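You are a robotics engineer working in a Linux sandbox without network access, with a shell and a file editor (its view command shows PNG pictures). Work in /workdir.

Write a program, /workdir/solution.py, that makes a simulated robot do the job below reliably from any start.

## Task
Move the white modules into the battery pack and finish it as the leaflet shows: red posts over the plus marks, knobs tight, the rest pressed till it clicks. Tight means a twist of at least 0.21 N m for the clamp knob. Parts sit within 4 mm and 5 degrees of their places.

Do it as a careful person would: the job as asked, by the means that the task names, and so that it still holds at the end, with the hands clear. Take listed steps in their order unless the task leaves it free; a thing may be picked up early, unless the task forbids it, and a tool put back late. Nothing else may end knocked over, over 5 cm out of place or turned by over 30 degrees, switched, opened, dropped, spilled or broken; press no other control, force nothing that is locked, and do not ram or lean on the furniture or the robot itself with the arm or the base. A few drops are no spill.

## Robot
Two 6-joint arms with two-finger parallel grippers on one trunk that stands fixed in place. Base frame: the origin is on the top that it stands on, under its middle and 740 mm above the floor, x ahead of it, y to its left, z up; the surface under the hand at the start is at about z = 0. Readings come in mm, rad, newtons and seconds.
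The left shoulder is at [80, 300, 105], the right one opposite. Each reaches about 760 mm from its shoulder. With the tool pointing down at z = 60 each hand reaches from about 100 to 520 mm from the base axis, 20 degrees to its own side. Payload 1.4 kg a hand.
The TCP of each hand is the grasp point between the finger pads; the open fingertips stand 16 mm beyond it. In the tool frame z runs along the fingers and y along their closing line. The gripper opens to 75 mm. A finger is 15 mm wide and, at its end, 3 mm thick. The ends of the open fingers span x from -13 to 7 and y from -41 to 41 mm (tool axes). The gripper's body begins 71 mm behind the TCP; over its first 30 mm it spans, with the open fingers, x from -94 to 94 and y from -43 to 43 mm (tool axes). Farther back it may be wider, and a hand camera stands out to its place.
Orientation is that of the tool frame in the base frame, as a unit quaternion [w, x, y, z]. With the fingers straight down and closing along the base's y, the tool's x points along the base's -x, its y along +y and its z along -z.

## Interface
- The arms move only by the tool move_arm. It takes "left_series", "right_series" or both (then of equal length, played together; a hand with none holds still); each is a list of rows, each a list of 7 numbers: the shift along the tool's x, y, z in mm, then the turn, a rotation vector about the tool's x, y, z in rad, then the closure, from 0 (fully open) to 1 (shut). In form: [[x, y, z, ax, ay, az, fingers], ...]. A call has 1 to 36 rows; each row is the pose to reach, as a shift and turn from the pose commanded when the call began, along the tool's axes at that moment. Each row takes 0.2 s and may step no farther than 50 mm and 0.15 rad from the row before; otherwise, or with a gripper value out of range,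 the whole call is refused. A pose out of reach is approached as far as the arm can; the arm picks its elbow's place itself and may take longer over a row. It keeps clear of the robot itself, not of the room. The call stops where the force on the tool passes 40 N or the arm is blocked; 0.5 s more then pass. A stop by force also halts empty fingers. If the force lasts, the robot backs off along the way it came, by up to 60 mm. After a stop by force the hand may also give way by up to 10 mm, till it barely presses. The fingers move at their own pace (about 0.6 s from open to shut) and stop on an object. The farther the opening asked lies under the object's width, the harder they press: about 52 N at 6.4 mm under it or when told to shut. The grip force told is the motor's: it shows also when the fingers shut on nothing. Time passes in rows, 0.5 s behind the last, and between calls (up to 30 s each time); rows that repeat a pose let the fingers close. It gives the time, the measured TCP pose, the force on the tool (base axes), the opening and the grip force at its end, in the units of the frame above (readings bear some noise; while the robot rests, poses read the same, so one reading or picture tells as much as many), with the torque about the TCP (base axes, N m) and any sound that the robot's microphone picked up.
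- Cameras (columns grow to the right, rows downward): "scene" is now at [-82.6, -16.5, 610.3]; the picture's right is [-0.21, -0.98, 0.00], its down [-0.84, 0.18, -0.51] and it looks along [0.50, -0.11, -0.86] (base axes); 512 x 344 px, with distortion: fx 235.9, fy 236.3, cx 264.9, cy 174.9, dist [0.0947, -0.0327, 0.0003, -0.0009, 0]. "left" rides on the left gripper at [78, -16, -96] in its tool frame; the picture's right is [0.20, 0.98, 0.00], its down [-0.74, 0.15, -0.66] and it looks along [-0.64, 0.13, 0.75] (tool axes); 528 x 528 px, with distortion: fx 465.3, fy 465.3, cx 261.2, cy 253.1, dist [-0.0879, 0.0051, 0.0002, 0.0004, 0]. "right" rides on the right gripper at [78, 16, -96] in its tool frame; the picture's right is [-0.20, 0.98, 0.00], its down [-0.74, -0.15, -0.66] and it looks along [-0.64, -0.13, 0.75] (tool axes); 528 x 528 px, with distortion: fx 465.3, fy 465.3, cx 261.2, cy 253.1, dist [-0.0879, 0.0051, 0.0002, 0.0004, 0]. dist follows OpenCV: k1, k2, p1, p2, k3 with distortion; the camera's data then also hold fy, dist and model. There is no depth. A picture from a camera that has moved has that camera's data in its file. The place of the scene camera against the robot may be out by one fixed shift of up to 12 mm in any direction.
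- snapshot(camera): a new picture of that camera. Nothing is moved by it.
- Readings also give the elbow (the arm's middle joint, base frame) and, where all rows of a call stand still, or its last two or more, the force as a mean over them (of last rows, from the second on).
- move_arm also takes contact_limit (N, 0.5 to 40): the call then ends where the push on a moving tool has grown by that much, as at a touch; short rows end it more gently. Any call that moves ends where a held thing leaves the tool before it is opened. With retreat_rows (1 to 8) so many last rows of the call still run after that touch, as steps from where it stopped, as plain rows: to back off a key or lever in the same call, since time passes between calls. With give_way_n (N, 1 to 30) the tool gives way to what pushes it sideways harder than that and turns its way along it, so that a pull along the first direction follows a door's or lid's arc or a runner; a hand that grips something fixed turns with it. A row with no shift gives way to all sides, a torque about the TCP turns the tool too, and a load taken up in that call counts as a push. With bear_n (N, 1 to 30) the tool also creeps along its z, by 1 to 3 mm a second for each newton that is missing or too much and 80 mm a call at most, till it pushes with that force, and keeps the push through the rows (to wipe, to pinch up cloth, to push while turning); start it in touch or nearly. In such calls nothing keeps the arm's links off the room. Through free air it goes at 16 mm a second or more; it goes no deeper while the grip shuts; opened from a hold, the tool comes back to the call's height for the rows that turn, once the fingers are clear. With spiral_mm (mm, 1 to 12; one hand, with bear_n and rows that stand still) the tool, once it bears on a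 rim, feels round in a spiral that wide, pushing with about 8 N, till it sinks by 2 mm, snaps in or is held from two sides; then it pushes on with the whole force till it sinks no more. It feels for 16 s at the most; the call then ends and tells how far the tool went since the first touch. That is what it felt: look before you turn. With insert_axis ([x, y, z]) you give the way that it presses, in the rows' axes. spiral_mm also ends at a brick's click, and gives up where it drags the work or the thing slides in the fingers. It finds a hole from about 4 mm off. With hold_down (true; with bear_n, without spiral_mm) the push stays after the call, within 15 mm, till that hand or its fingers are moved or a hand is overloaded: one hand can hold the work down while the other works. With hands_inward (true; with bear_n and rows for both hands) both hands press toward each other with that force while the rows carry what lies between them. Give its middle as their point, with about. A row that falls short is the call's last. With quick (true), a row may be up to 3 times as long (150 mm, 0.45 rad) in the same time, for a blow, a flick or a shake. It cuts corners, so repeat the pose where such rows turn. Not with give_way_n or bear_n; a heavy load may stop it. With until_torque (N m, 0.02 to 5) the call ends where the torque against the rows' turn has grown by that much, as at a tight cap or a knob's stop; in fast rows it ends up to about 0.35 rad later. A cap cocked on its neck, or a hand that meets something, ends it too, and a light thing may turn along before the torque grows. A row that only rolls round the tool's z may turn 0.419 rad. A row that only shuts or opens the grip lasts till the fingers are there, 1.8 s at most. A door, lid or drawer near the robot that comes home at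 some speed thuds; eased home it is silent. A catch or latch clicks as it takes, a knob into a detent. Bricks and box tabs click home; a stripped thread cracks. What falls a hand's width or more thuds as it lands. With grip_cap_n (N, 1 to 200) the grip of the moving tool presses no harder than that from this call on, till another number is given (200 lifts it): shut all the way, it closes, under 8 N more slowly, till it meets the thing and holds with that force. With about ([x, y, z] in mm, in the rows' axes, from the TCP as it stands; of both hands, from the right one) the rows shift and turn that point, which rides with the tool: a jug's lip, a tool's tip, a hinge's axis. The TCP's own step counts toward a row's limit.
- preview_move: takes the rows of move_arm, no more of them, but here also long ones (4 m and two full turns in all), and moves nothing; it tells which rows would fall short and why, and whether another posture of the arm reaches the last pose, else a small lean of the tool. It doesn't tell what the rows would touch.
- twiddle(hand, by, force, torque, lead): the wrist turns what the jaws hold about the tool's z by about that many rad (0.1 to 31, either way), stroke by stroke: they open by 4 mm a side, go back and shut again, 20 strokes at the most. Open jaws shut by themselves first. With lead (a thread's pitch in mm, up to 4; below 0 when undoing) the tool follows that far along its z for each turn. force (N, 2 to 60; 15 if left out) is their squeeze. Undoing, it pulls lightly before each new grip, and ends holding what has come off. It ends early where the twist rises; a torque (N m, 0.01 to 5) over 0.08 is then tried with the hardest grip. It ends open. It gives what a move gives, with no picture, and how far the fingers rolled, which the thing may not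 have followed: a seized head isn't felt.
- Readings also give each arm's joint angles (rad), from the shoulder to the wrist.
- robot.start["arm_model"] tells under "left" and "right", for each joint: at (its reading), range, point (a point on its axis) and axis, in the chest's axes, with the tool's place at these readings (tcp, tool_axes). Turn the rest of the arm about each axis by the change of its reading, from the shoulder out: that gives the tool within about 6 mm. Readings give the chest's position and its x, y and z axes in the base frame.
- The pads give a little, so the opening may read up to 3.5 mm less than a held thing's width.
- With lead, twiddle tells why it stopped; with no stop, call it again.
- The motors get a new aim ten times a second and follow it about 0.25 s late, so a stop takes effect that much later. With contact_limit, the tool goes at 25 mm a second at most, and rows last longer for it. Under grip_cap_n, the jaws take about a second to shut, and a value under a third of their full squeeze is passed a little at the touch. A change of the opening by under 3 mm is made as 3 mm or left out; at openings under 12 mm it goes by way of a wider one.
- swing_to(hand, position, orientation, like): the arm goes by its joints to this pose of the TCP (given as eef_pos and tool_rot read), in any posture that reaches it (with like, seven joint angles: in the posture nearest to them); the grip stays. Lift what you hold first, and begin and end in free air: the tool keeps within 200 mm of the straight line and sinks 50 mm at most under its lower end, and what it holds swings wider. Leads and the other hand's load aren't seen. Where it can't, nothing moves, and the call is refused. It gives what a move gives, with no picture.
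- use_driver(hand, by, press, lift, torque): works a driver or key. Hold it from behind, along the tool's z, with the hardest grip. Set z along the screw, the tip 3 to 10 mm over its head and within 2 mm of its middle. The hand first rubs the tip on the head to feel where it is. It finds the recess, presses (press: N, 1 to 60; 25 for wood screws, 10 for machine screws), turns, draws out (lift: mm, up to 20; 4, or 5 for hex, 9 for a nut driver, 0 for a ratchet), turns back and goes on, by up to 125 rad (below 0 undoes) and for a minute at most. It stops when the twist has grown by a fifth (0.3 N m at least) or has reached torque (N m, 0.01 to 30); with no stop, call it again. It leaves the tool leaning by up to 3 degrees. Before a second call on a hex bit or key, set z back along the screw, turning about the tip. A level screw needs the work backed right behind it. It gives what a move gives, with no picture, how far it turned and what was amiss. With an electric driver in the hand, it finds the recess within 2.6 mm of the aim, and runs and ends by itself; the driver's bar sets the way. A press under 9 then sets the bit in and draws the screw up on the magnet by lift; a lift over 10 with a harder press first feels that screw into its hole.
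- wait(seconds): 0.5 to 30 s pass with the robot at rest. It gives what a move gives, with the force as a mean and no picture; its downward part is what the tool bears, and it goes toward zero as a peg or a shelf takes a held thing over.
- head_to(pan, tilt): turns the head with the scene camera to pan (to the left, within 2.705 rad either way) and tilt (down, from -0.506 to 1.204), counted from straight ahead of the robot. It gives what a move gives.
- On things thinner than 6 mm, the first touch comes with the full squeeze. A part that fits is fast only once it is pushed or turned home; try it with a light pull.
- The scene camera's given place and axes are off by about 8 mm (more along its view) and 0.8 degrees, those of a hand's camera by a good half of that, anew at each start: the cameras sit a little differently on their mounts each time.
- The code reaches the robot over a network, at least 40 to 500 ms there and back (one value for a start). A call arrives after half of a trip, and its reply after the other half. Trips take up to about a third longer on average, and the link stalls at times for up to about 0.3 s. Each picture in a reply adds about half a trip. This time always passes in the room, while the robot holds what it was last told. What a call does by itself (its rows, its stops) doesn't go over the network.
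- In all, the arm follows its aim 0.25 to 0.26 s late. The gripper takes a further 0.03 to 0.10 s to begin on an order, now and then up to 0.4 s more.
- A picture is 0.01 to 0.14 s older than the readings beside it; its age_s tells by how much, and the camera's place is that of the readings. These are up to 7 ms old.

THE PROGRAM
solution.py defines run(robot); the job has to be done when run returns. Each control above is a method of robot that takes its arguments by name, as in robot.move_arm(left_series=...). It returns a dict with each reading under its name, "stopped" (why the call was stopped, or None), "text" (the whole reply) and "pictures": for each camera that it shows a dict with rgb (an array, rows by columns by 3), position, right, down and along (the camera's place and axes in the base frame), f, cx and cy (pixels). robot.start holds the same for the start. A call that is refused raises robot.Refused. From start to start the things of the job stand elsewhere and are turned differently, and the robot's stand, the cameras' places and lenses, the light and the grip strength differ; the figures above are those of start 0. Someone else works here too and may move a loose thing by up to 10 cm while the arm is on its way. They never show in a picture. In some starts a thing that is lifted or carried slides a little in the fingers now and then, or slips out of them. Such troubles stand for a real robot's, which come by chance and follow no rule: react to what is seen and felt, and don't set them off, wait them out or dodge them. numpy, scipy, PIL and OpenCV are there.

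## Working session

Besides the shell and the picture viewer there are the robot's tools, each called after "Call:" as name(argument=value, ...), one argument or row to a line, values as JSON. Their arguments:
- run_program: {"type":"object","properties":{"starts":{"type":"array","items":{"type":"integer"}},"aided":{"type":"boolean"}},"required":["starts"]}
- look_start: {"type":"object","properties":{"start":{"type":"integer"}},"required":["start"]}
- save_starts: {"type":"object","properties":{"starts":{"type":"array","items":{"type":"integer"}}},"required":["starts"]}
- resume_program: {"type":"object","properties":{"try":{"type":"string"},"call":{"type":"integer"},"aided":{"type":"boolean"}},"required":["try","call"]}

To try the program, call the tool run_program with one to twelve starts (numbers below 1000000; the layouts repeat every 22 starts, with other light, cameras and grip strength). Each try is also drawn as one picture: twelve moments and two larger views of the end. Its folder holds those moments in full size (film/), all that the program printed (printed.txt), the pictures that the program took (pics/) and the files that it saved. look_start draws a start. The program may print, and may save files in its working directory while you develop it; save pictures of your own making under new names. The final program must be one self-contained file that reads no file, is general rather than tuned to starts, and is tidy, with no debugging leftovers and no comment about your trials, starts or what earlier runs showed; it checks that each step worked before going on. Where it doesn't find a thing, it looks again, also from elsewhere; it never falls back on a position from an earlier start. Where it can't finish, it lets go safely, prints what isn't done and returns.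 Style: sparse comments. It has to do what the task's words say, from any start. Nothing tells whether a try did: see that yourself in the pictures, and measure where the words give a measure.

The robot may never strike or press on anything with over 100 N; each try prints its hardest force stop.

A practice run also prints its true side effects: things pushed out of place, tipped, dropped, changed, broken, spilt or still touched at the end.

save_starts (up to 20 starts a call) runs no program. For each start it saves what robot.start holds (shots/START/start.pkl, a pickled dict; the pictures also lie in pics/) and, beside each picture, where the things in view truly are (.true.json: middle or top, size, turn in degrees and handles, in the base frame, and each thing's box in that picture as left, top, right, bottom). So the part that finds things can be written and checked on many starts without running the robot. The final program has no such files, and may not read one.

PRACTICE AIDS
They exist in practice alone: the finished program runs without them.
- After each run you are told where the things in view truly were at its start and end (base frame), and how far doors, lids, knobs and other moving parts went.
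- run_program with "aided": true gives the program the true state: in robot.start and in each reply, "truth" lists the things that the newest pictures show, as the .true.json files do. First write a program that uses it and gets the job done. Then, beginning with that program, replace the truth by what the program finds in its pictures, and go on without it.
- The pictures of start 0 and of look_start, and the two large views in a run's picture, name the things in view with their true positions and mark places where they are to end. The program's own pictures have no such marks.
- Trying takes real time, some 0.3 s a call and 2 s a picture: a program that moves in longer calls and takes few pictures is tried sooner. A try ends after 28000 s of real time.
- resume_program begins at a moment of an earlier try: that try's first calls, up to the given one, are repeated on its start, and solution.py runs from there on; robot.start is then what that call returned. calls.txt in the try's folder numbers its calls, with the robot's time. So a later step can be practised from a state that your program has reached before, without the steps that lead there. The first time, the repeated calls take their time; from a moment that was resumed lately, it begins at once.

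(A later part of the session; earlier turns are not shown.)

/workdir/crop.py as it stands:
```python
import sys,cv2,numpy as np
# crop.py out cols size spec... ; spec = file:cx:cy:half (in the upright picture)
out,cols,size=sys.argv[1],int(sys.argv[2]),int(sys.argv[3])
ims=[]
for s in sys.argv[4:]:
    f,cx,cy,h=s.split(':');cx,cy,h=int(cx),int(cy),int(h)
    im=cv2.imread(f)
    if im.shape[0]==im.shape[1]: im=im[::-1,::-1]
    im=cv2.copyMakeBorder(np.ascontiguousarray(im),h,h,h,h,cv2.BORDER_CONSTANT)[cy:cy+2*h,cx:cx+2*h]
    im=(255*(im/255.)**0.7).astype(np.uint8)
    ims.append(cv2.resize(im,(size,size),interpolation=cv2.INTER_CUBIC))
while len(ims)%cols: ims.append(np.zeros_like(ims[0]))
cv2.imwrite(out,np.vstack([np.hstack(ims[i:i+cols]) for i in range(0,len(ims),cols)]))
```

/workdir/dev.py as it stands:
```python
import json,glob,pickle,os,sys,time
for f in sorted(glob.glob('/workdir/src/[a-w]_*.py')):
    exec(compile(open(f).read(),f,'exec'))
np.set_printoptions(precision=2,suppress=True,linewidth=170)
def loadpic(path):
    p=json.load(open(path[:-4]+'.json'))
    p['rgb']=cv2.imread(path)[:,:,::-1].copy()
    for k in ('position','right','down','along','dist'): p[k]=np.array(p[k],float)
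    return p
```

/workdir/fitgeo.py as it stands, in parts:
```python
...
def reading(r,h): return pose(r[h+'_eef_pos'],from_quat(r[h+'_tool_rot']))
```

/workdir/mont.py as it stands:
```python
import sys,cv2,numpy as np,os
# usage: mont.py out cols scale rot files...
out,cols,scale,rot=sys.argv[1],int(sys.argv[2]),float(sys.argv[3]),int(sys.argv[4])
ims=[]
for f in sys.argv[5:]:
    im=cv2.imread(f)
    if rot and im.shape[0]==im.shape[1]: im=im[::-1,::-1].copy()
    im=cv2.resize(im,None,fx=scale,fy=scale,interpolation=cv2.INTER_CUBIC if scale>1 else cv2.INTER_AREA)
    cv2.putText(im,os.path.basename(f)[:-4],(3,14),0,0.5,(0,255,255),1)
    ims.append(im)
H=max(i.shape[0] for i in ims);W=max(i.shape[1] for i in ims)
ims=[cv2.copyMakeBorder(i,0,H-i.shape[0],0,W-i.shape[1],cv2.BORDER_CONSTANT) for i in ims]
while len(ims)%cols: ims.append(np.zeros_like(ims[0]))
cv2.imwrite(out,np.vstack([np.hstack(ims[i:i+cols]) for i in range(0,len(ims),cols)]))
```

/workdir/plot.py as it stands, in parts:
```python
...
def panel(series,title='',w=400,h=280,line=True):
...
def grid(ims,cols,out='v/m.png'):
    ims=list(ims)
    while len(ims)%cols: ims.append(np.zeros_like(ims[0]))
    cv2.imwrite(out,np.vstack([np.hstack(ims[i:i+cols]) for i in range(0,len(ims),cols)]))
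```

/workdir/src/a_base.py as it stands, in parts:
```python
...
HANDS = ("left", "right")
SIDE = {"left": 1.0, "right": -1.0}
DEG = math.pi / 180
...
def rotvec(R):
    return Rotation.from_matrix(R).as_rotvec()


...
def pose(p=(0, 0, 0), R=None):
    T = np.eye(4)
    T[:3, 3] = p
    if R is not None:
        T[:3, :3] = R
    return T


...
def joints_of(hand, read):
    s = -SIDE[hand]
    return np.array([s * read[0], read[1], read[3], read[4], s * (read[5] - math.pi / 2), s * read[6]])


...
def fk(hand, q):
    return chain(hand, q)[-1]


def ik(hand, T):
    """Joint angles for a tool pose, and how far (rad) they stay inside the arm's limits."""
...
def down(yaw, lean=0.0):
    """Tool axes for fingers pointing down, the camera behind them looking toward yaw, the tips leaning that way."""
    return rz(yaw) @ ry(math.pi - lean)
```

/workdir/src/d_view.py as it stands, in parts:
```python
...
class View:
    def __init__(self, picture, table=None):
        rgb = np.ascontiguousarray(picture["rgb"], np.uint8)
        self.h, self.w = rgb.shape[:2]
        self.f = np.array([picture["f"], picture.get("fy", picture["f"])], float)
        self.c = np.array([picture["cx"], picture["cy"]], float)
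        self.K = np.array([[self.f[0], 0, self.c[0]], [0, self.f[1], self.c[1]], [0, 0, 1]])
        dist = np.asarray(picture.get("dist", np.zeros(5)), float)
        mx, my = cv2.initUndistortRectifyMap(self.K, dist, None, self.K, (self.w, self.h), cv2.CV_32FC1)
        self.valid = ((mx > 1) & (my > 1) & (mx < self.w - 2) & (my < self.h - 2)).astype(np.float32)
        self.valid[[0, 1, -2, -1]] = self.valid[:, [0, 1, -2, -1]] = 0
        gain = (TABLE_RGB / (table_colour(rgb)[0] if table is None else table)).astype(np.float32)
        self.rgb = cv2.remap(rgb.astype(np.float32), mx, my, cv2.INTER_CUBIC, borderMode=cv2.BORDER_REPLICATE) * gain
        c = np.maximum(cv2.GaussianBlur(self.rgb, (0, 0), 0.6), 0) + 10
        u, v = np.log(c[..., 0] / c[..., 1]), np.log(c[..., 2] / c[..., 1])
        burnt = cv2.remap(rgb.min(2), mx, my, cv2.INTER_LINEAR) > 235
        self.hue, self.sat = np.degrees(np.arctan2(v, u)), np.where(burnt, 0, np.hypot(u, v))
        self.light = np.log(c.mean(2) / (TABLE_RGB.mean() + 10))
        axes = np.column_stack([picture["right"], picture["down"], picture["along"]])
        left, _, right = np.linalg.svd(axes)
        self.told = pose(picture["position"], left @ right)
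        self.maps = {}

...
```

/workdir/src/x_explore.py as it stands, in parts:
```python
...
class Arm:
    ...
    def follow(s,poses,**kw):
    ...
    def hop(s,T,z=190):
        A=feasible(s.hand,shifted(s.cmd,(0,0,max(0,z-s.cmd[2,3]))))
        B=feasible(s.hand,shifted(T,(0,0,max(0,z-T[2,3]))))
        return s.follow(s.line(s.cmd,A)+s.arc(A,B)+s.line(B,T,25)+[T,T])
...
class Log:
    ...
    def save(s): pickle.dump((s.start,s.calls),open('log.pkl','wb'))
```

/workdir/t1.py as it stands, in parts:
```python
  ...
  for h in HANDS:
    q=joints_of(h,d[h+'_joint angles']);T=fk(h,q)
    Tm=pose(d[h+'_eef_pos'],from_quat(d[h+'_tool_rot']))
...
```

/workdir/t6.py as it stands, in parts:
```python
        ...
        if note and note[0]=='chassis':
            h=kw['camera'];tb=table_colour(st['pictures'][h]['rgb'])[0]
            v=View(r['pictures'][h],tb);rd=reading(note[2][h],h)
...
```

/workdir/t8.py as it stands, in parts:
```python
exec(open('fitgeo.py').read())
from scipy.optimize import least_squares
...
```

```bash
cd /workdir && cat > t10.py <<'E'
exec(open('fitgeo.py').read());from plot import *
st,calls=pickle.load(open('runs/008_start0/log.pkl','rb'))
for i,(n,kw,r,note) in enumerate(calls):
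    if note and note[0] and note[0][0] in('ramp','step'):
        h=note[1];s=note[0][2]*np.array([1,1,-1,1,1,1]);Q=lambda r:joints_of(h,r[h+'_joint angles'])
        q0,q1,q2=Q(calls[i-1][2]),Q(r),Q(calls[i+1][2])
        print(h[0],note[0],'left',(q2-q1)/DEG*s,'of',((q2-q0)/DEG*s).round(1),'lag',(note[2][-1]-q2)/DEG*s,round(r['t']-calls[i-1][2]['t'],1))
p=st['pictures']['left'];print(repr(p['position'].tolist()),p['right'].tolist())
E
python t10.py
```

```text
l ('ramp', 0, 1) left [0.   0.   0.11 0.4  0.52 0.52] of [10.8  7.1  9.4  5.5  6.6  7.4] lag [0.48 1.06 1.55 1.68 1.15 0.74] 2.2
l ('ramp', 0, -1) left [0.52 0.11 0.17 0.17 0.8  0.52] of [11.2  6.9  9.3  5.5  7.1  7.6] lag [0.29 1.06 1.16 1.82 0.74 0.64] 2.3
l ('ramp', 1, 1) left [ 0.17  0.11 -0.    0.11  0.34  0.4 ] of [11.7  7.1  9.7  5.8  7.5  7.9] lag [0.02 0.84 1.15 1.39 0.75 0.46] 2.1
l ('ramp', 1, -1) left [ 0.11 -0.    0.06  0.06  0.23  0.11] of [11.6  7.1 10.1  6.2  7.4  7.7] lag [0.41 1.06 0.76 1.42 0.8  0.87] 2.1
l ('ramp', 2, 1) left [-0.11 -0.11 -0.11  0.   -0.17 -0.34] of [12.   9.  12.   8.4  9.1  8.8] lag [-0.38 -1.06 -0.74 -0.78 -0.85 -0.69] 2.5
l ('ramp', 2, -1) left [-0.   -0.   -0.11 -0.11 -0.17 -0.23] of [12.7 11.  14.1 10.7 10.9 10.3] lag [-0.28 -0.95 -1.36 -0.87 -1.09 -0.62] 2.6
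l ('step', 1, 1) left [0.   0.   0.11 0.8  0.57 0.52] of [5.  3.6 4.7 3.3 3.6 3.8] lag [0.08 0.72 1.44 1.91 1.1  0.63] 1.1
l ('step', 1, -1) left [-0.   -0.    0.11  0.92  0.8   0.63] of [5.2 4.2 5.6 4.2 4.  3.8] lag [0.29 0.83 0.42 1.07 0.74 0.75] 1.2
l ('step', 2, 1) left [0.   0.   0.06 0.17 0.11 0.06] of [4.7 3.6 4.8 3.7 3.5 3.5] lag [0.88 1.06 1.67 1.51 1.38 1.26] 1.3
l ('step', 2, -1) left [-0.    0.11  0.    0.06  0.23  0.11] of [5.  3.7 4.6 3.7 3.5 3.8] lag [0.12 0.83 0.82 1.42 0.91 0.46] 1.3
l ('step', 3, 1) left [0.   0.   0.06 0.   0.11 0.11] of [5.5 4.  5.  3.4 4.1 4.1] lag [-0.09  0.55  1.38  1.8   0.75  0.34] 1.5
l ('step', 3, -1) left [ 0.11 -0.    0.11 -0.   -0.   -0.  ] of [5.6 4.2 5.  3.5 4.2 4. ] lag [-0.22  0.54  0.53  1.42  0.51  0.46] 1.5
r ('ramp', 0, 1) left [0.   0.17 0.23 0.63 0.4  0.4 ] of [11.2  7.7 10.3  6.4  7.4  7.9] lag [0.41 0.66 1.15 1.39 0.74 0.46] 2.1
r ('ramp', 0, -1) left [0.23 0.4  0.74 0.63 0.29 0.29] of [11.5  7.7 10.4  6.4  7.7  7.9] lag [0.08 0.66 0.42 1.19 0.58 0.63] 2.2
r ('ramp', 1, 1) left [0.   0.   0.11 0.29 0.11 0.11] of [11.6  7.6 10.3  6.4  7.8  7.7] lag [0.29 0.72 1.27 1.39 0.63 0.64] 2.1
r ('ramp', 1, -1) left [ 0.11  0.06  0.11 -0.    0.06  0.11] of [11.2  7.5  9.8  6.   7.3  7.2] lag [0.48 0.77 0.94 1.59 1.1  1.14] 2.1
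r ('ramp', 2, 1) left [ 0.   -0.11 -0.    0.   -0.29 -0.29] of [12.1  9.3 12.2  8.3  9.   8.9] lag [-0.63 -1.06 -1.14 -0.9  -1.09 -1.03] 2.5
r ('ramp', 2, -1) left [-0.   -0.   -0.29 -0.   -0.29 -0.4 ] of [13.4 10.7 14.4 10.7 11.2 10.8] lag [-0.78 -0.66 -1.24 -0.82 -1.14 -0.75] 2.5
r ('step', 1, 1) left [0.11 0.23 0.17 0.92 0.74 0.63] of [5.1 4.  5.5 4.  3.8 3.8] lag [0.41 0.43 0.87 1.28 0.8  0.75] 1.1
r ('step', 1, -1) left [ 0.11 -0.    0.11  0.92  0.69  0.52] of [5.2 4.1 5.5 4.2 3.9 3.7] lag [0.48 0.37 0.42 1.19 0.98 1.14] 1.1
r ('step', 2, 1) left [0.   0.06 0.23 0.29 0.23 0.11] of [5.  3.6 4.9 3.8 3.6 3.5] lag [0.29 1.06 1.73 1.51 0.8  0.75] 1.3
r ('step', 2, -1) left [-0.   -0.    0.11  0.06  0.23  0.23] of [5.2 4.1 5.2 3.7 3.9 3.9] lag [0.48 0.49 0.65 1.42 0.87 0.91] 1.3
r ('step', 3, 1) left [0.   0.   0.06 0.11 0.   0.06] of [4.8 3.7 5.1 4.  3.6 3.5] lag [0.58 0.95 1.38 1.51 0.91 0.98] 1.5
r ('step', 3, -1) left [ 0.11  0.06  0.06  0.11 -0.    0.11] of [5.1 3.9 5.1 3.9 3.9 3.9] lag [0.48 0.77 0.76 1.19 0.98 0.74] 1.5
[321.5, 277.9, 212.9] [-0.2074, 0.9781, -0.0199]
```

```bash
cd /workdir && cat > src/x_run.py <<'E'
def run(robot):
    robot=Log(robot)
    A={h:Arm(robot,h) for h in HANDS}
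    h='left';L=A[h]
    T=pose((330,380*SIDE[h],200),down(0.2*SIDE[h],0.6))
    L.hop(T,230);q0=ik(h,T)[0]
    d=DEG*np.array([1,1,-1,1,1,1])
    for pi,prof in enumerate(([-3,-2,-1,0],[-3,-2.4,-2,-1.6,-1.2,-0.8,-0.4,0],[0],[-3,-2,-1.2,-0.6,-0.2,0])):
        for k in list(range(12))+[5,5,5]:
            q=q0+0.1*k*d
            robot.note=(pi,k,q);L.follow([fk(h,q+t*d) for t in [-3,-5,-5,-5,-5,-3.2,-3,-3,-3]+prof+[0,0,0]])
    robot.save()
E
cat src/a_base.py src/x_explore.py src/x_run.py > solution.py
cat > t10.py <<'E'
exec(open('fitgeo.py').read());from plot import *
st,calls=pickle.load(open(sorted(glob.glob('runs/*/log.pkl'))[-1],'rb'));h='left';ims=[]
for p in range(4):
    C=[(note[1],(note[2]-joints_of(h,r[h+'_joint angles']))/DEG) for n,kw,r,note in calls if note and note[0]==p]
    k=np.array([c[0] for c in C]);e=np.array([c[1] for c in C])
    print(e.mean(0),e.std(0),e[k==5].std(0))
    ims+=[panel([(k[:12],e[:12,j]),(k[12:],e[12:,j])],f'p{p} j{j}',260,200) for j in range(6)]
grid(ims,6)
E
```

```text
(no output)
```

Call:
run_program(
  starts=[0],
)

```text
start 0: the program ran to its end; ended at 259 s after 61 calls; force stops 0; side effects: none; picture: runs/009_start0/film.png
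truly, at the start (base frame, mm): pack chassis middle [293.0, -150.0, 42.0], turned 95.0 degrees; pack module middle [167.0, 98.0, 36.0], turned -110.0 degrees; pack module middle [284.0, 208.0, 36.0], turned -100.0 degrees; pack module middle [427.0, 112.0, 36.0], turned -103.0 degrees; pack module middle [636.0, 200.0, 36.0], turned -49.0 degrees; cooling spacer middle [449.0, -369.0, 47.0], turned -94.0 degrees; cooling spacer middle [446.0, -413.0, 47.0], turned -94.0 degrees; cooling spacer middle [443.0, -457.0, 47.0], turned -94.0 degrees; cooling spacer middle [441.0, -501.0, 47.0], turned -94.0 degrees; cooling spacer middle [438.0, -545.0, 47.0], turned -94.0 degrees; clamp frame middle [477.0, -137.0, 18.0], turned -97.0 degrees; clamp knob middle [348.0, -430.0, 15.0], turned 135.0 degrees; clamp knob middle [306.0, -609.0, 15.0], turned 11.0 degrees; busbar link middle [395.0, -650.0, 9.0], turned -166.0 degrees; busbar link middle [250.0, -429.0, 9.0], turned -180.0 degrees; busbar link middle [604.0, -516.0, 9.0], turned 148.0 degrees
truly, at the end (base frame, mm): pack chassis middle [293.0, -150.0, 42.0], turned 95.0 degrees; pack module middle [167.0, 98.0, 36.0], turned -110.0 degrees; pack module middle [284.0, 208.0, 36.0], turned -100.0 degrees; pack module middle [427.0, 112.0, 36.0], turned -103.0 degrees; pack module middle [636.0, 200.0, 36.0], turned -49.0 degrees; cooling spacer middle [449.0, -369.0, 47.0], turned -94.0 degrees; cooling spacer middle [446.0, -413.0, 47.0], turned -94.0 degrees; cooling spacer middle [443.0, -457.0, 47.0], turned -94.0 degrees; cooling spacer middle [441.0, -501.0, 47.0], turned -94.0 degrees; cooling spacer middle [438.0, -545.0, 47.0], turned -94.0 degrees; clamp frame middle [477.0, -137.0, 18.0],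 turned -97.0 degrees; clamp knob middle [348.0, -430.0, 15.0], turned 135.0 degrees; clamp knob middle [306.0, -609.0, 15.0], turned 11.0 degrees; busbar link middle [395.0, -650.0, 9.0], turned -166.0 degrees; busbar link middle [250.0, -429.0, 9.0], turned -180.0 degrees; busbar link middle [604.0, -516.0, 9.0], turned 148.0 degrees
```

```bash
cd /workdir && python t10.py
```

```text
[ 0.55  0.66 -1.17  1.36  1.17  0.86] [0.2  0.1  0.17 0.16 0.19 0.19] [0.1  0.07 0.1  0.15 0.15 0.15]
[ 0.47  0.77 -1.22  1.33  1.14  0.76] [0.14 0.19 0.25 0.12 0.2  0.14] [0.16 0.1  0.15 0.1  0.24 0.11]
[ 0.39  0.8  -1.19  1.28  1.15  0.69] [0.14 0.14 0.19 0.19 0.16 0.16] [0.05 0.11 0.21 0.26 0.1  0.1 ]
[ 0.39  0.87 -1.16  1.19  1.16  0.65] [0.12 0.16 0.1  0.07 0.15 0.08] [0.1  0.15 0.1  0.07 0.08 0.1 ]
```

View /workdir/v/m.png

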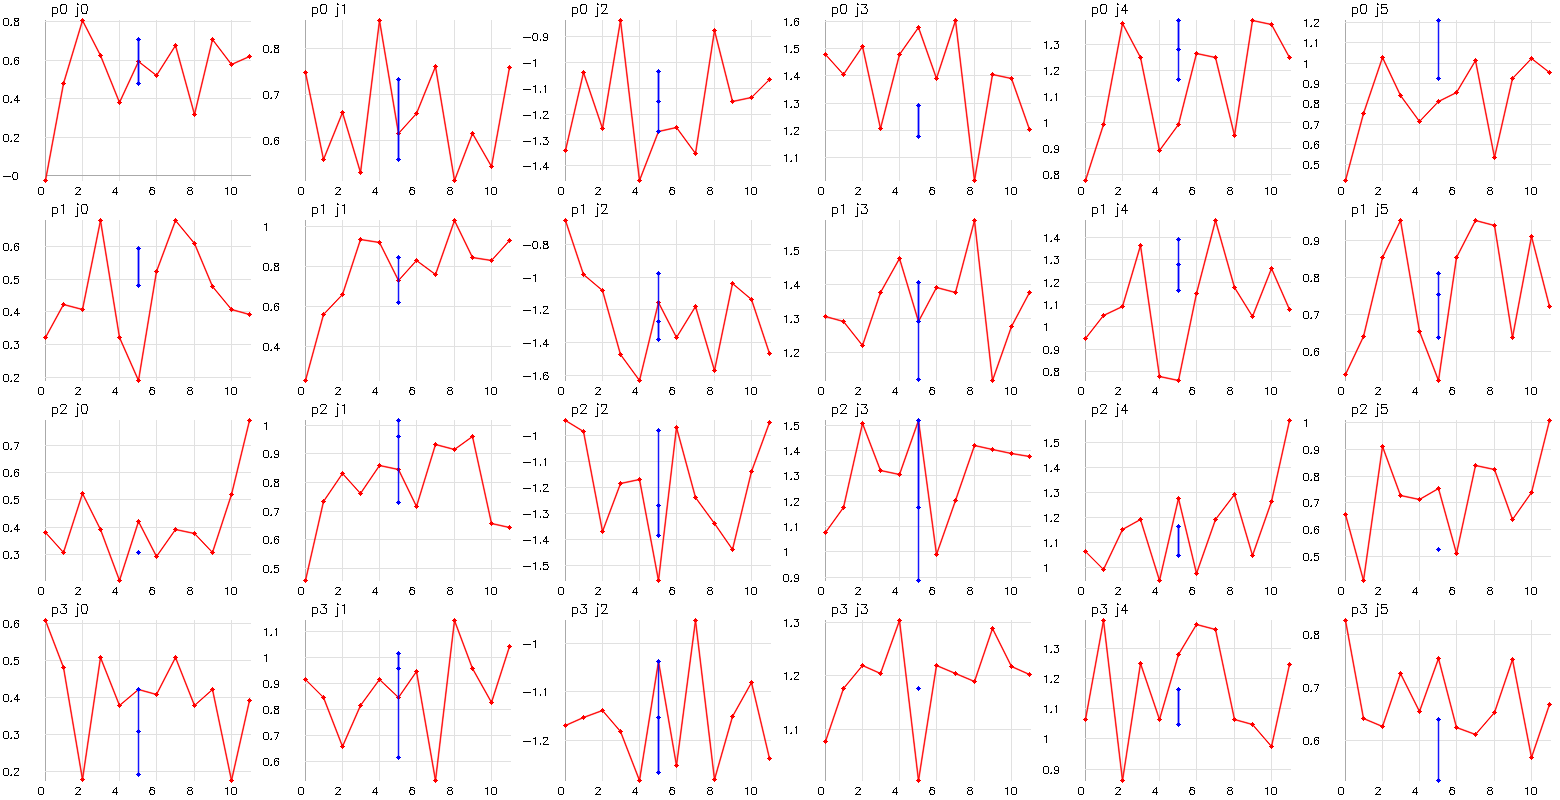

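```bash
cd /workdir && cat > t10.py <<'E'
exec(open('fitgeo.py').read());from plot import *
st,calls=pickle.load(open(sorted(glob.glob('runs/*/log.pkl'))[-1],'rb'));h='left';ims=[]
for p in range(4):
    C=[(fk(h,note[2]),reading(r,h)) for n,kw,r,note in calls if note and note[0]==p]
    e=np.array([np.r_[b[:3,3]-a[:3,3],rotvec(b[:3,:3]@a[:3,:3].T)/DEG] for a,b in C])
    print(e.mean(0),e.std(0))
st,calls=pickle.load(open('runs/007_start0/log.pkl','rb'))
C=[(note[1],reading(r,h)) for n,kw,r,note in calls if note and note[0]==('step',0)]
for a,b in C: print((a-C[0][0])[0]/DEG//0.01/100,(a-ik(h,b)[0])/DEG)
E
python t10.py
```

```text
[ 0.92  0.43 -1.65  0.73 -0.6   0.85] [0.44 0.69 0.53 0.1  0.13 0.16]
[ 0.43  0.59 -1.45  0.76 -0.65  0.8 ] [0.69 0.52 0.72 0.13 0.07 0.12]
[ 0.09  0.94 -1.29  0.8  -0.63  0.83] [0.65 0.34 0.75 0.09 0.14 0.12]
[-0.31  1.01 -0.92  0.86 -0.63  0.81] [0.44 0.58 0.49 0.15 0.12 0.07]
0.0 [-0.01  0.87  0.38 -1.21 -0.47  0.46]
0.2 [ 0.19  0.99  0.23 -1.09 -0.25  0.67]
0.4 [ 0.33  1.18  0.04 -0.92 -0.16  0.57]
0.6 [ 0.51  1.37 -0.18 -0.69  0.04  0.76]
0.8 [ 0.17  0.94 -0.34 -0.51  0.12  0.66]
1.0 [ 0.3   1.14 -0.63 -0.22  0.32  0.66]
1.19 [ 0.49  1.31 -0.75 -0.07  0.52  0.85]
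1.39 [ 0.46  0.62 -0.7   0.05  0.63  0.58]
1.59 [ 0.46  0.79 -0.82  0.2   0.83  0.58]
1.79 [ 0.36  0.81 -0.69  0.24  1.04  0.84]
1.99 [ 0.41  0.95 -0.89  0.46  1.02  0.76]
2.19 [ 0.5   1.14 -1.18  0.72  1.11  0.61]
2.4 [ 0.48  1.17 -1.3   0.87  1.11  0.95]
2.6 [ 0.53  1.1  -1.11  1.02  1.18  0.76]
2.4 [ 0.34  0.75 -0.76  0.81  0.98  0.46]
2.19 [ 0.12  0.5  -0.47  0.57  0.78  0.35]
1.99 [ 0.01  0.39 -0.3   0.57  0.65  0.13]
1.79 [-0.08  0.18 -0.09  0.37  0.44 -0.08]
1.59 [-0.15 -0.04  0.13  0.17  0.24 -0.15]
1.39 [-0.32 -0.19  0.27  0.09  0.02 -0.43]
1.19 [-0.51 -0.36  0.43 -0.1  -0.18 -0.61]
0.99 [-0.34 -0.54  0.61 -0.27 -0.28 -0.68]
0.79 [-0.48 -0.71  0.76 -0.44 -0.48 -0.81]
0.59 [-0.36 -0.98  1.02 -0.72 -0.55 -0.46]
0.39 [-0.53 -1.14  1.18 -0.91 -0.75 -0.64]
0.19 [-0.24 -1.35  1.05 -1.1  -0.89 -0.7 ]
-0.01 [-0.45 -1.53  1.2  -1.28 -1.09 -0.9 ]
-0.21 [-0.57 -1.6   0.92 -1.42 -1.01 -0.8 ]
-0.41 [-0.63 -1.81  1.14 -1.63 -1.22 -0.85]
-0.61 [-0.18 -1.73  1.03 -1.47 -0.91 -0.85]
-0.81 [-0.37 -1.79  1.09 -1.4  -0.92 -0.81]
-1.01 [-0.56 -1.69  1.04 -1.51 -1.03 -0.88]
-1.21 [-0.38 -1.66  1.04 -1.61 -1.03 -0.59]
-1.41 [-0.49 -1.86  1.2  -1.63 -1.14 -0.81]
-1.61 [-0.5  -1.64  0.99 -1.57 -1.15 -0.71]
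-1.81 [-0.54 -1.62  1.08 -1.62 -1.16 -0.64]
-2.01 [-0.38 -1.42  0.81 -1.48 -1.06 -0.71]
-2.21 [-0.61 -1.52  0.92 -1.44 -1.18 -0.82]
-2.41 [-0.25 -1.35  0.76 -1.36 -0.84 -0.35]
-2.61 [-0.41 -1.54  0.95 -1.54 -0.93 -0.51]
-2.0 [ 0.19 -0.94  0.35 -0.94 -0.33  0.09]
-1.4 [ 0.49 -0.31 -0.31 -0.32  0.16  0.62]
-0.81 [ 0.59  0.18 -0.75  0.11  0.66  1.06]
-0.21 [ 0.66  0.87 -0.71  0.79  1.13  0.9 ]
0.4 [ 0.63  1.02 -1.07  1.28  1.19  1.34]
1.0 [ 0.69  0.89 -0.91  1.17  1.21  0.94]
1.59 [ 0.53  0.85 -0.88  1.29  1.08  1.01]
2.19 [ 0.46  0.96 -0.98  1.29  1.1   0.92]
```

```bash
cd /workdir && P=runs/004_start0/pics && python crop.py v/m.png 4 390 $P/087_left.png:250:370:130 $P/085_left.png:330:400:100 $P/082_left.png:285:440:80 $P/095_left.png:280:345:95 $P/102_left.png:280:360:90 $P/097_left.png:280:365:90 $P/028_right.png:278:325:110 $P/020_right.png:260:440:110 $P/036_right.png:280:158:45 $P/033_right.png:390:375:40 $P/038_right.png:257:373:42 $P/041_right.png:300:430:60
```

```text
(no output)
```

View /workdir/v/m.png

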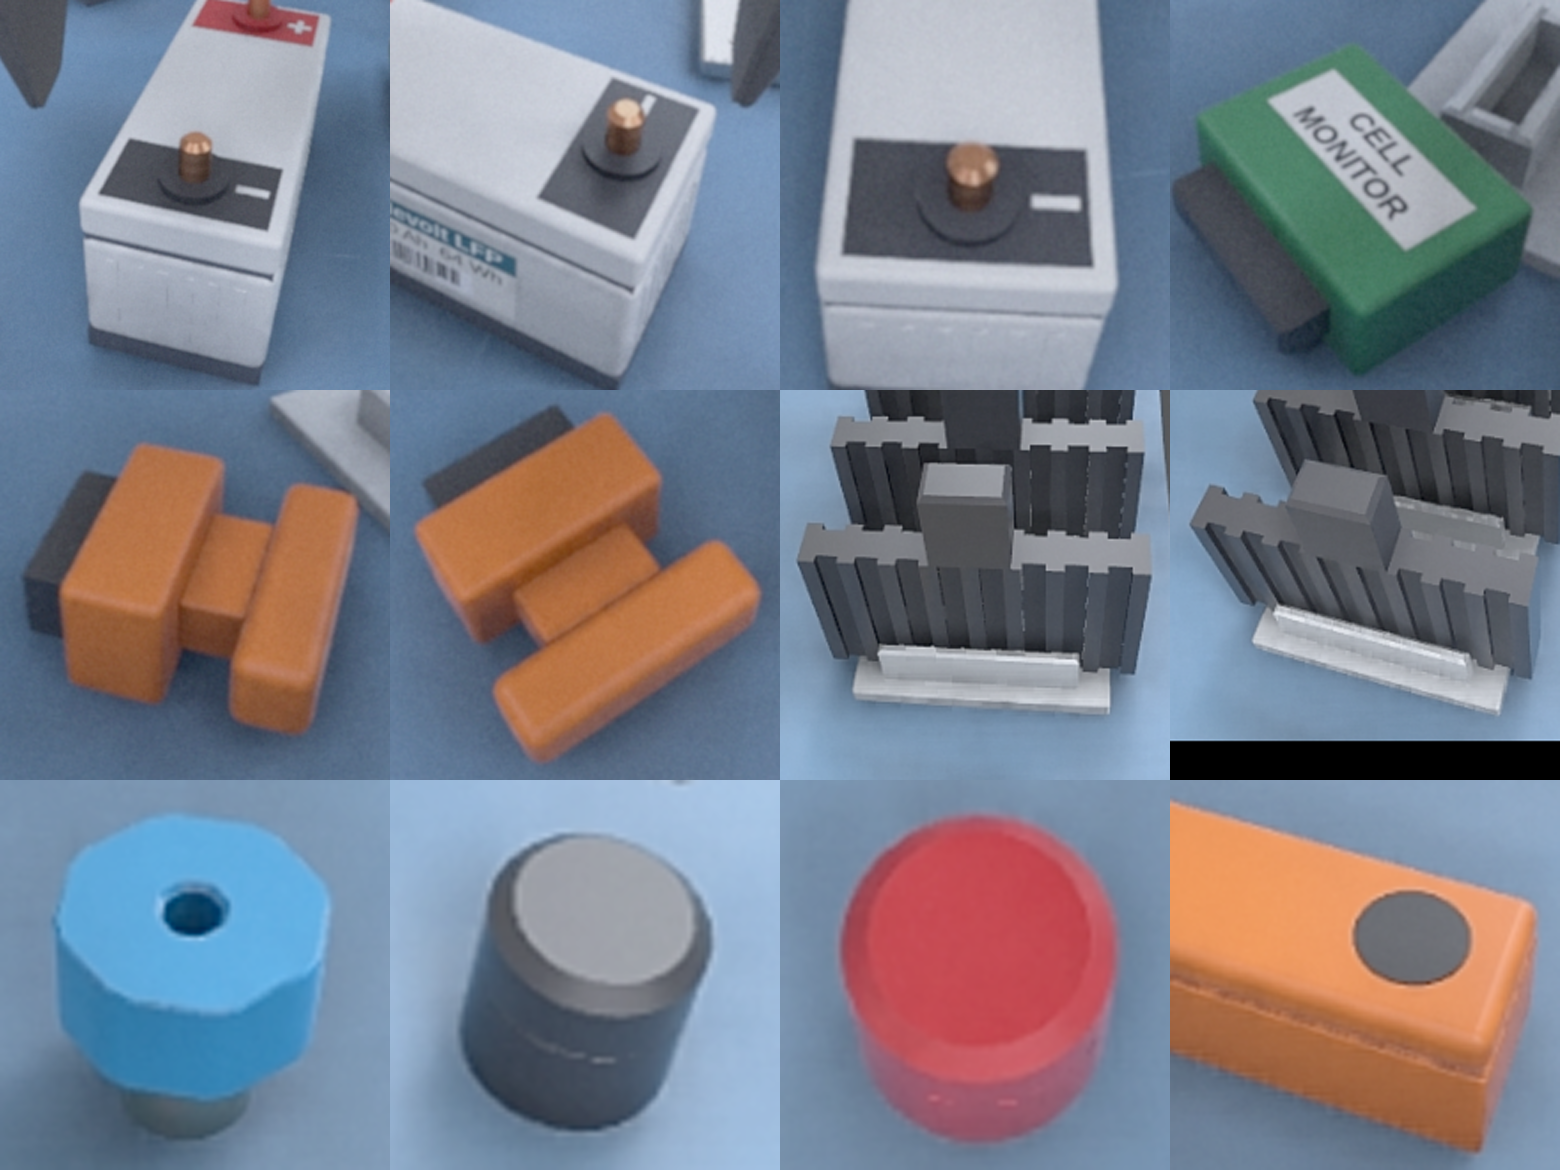

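```bash
cd /workdir && python - <<'E'
import pickle,cv2,numpy as np
ims=[]
for s in (3,5,10,17):
    st,calls=pickle.load(open(f'runs/005_start{s}/log.pkl','rb'))
    for n,kw,r,note in calls:
        if note and kw.get('camera')=='scene':
            ims.append(cv2.resize(r['pictures']['scene']['rgb'][:,:,::-1],None,fx=1.55,fy=1.55,interpolation=cv2.INTER_CUBIC))
cv2.imwrite('v/m.png',np.vstack([np.hstack(ims[:2]),np.hstack(ims[2:4])]))
E
python mont.py v/m2.png 3 1 0 shots/{1,2,4,6,7,8,9,11,12}/pics/000_scene.png
```

```text
(no output)
```

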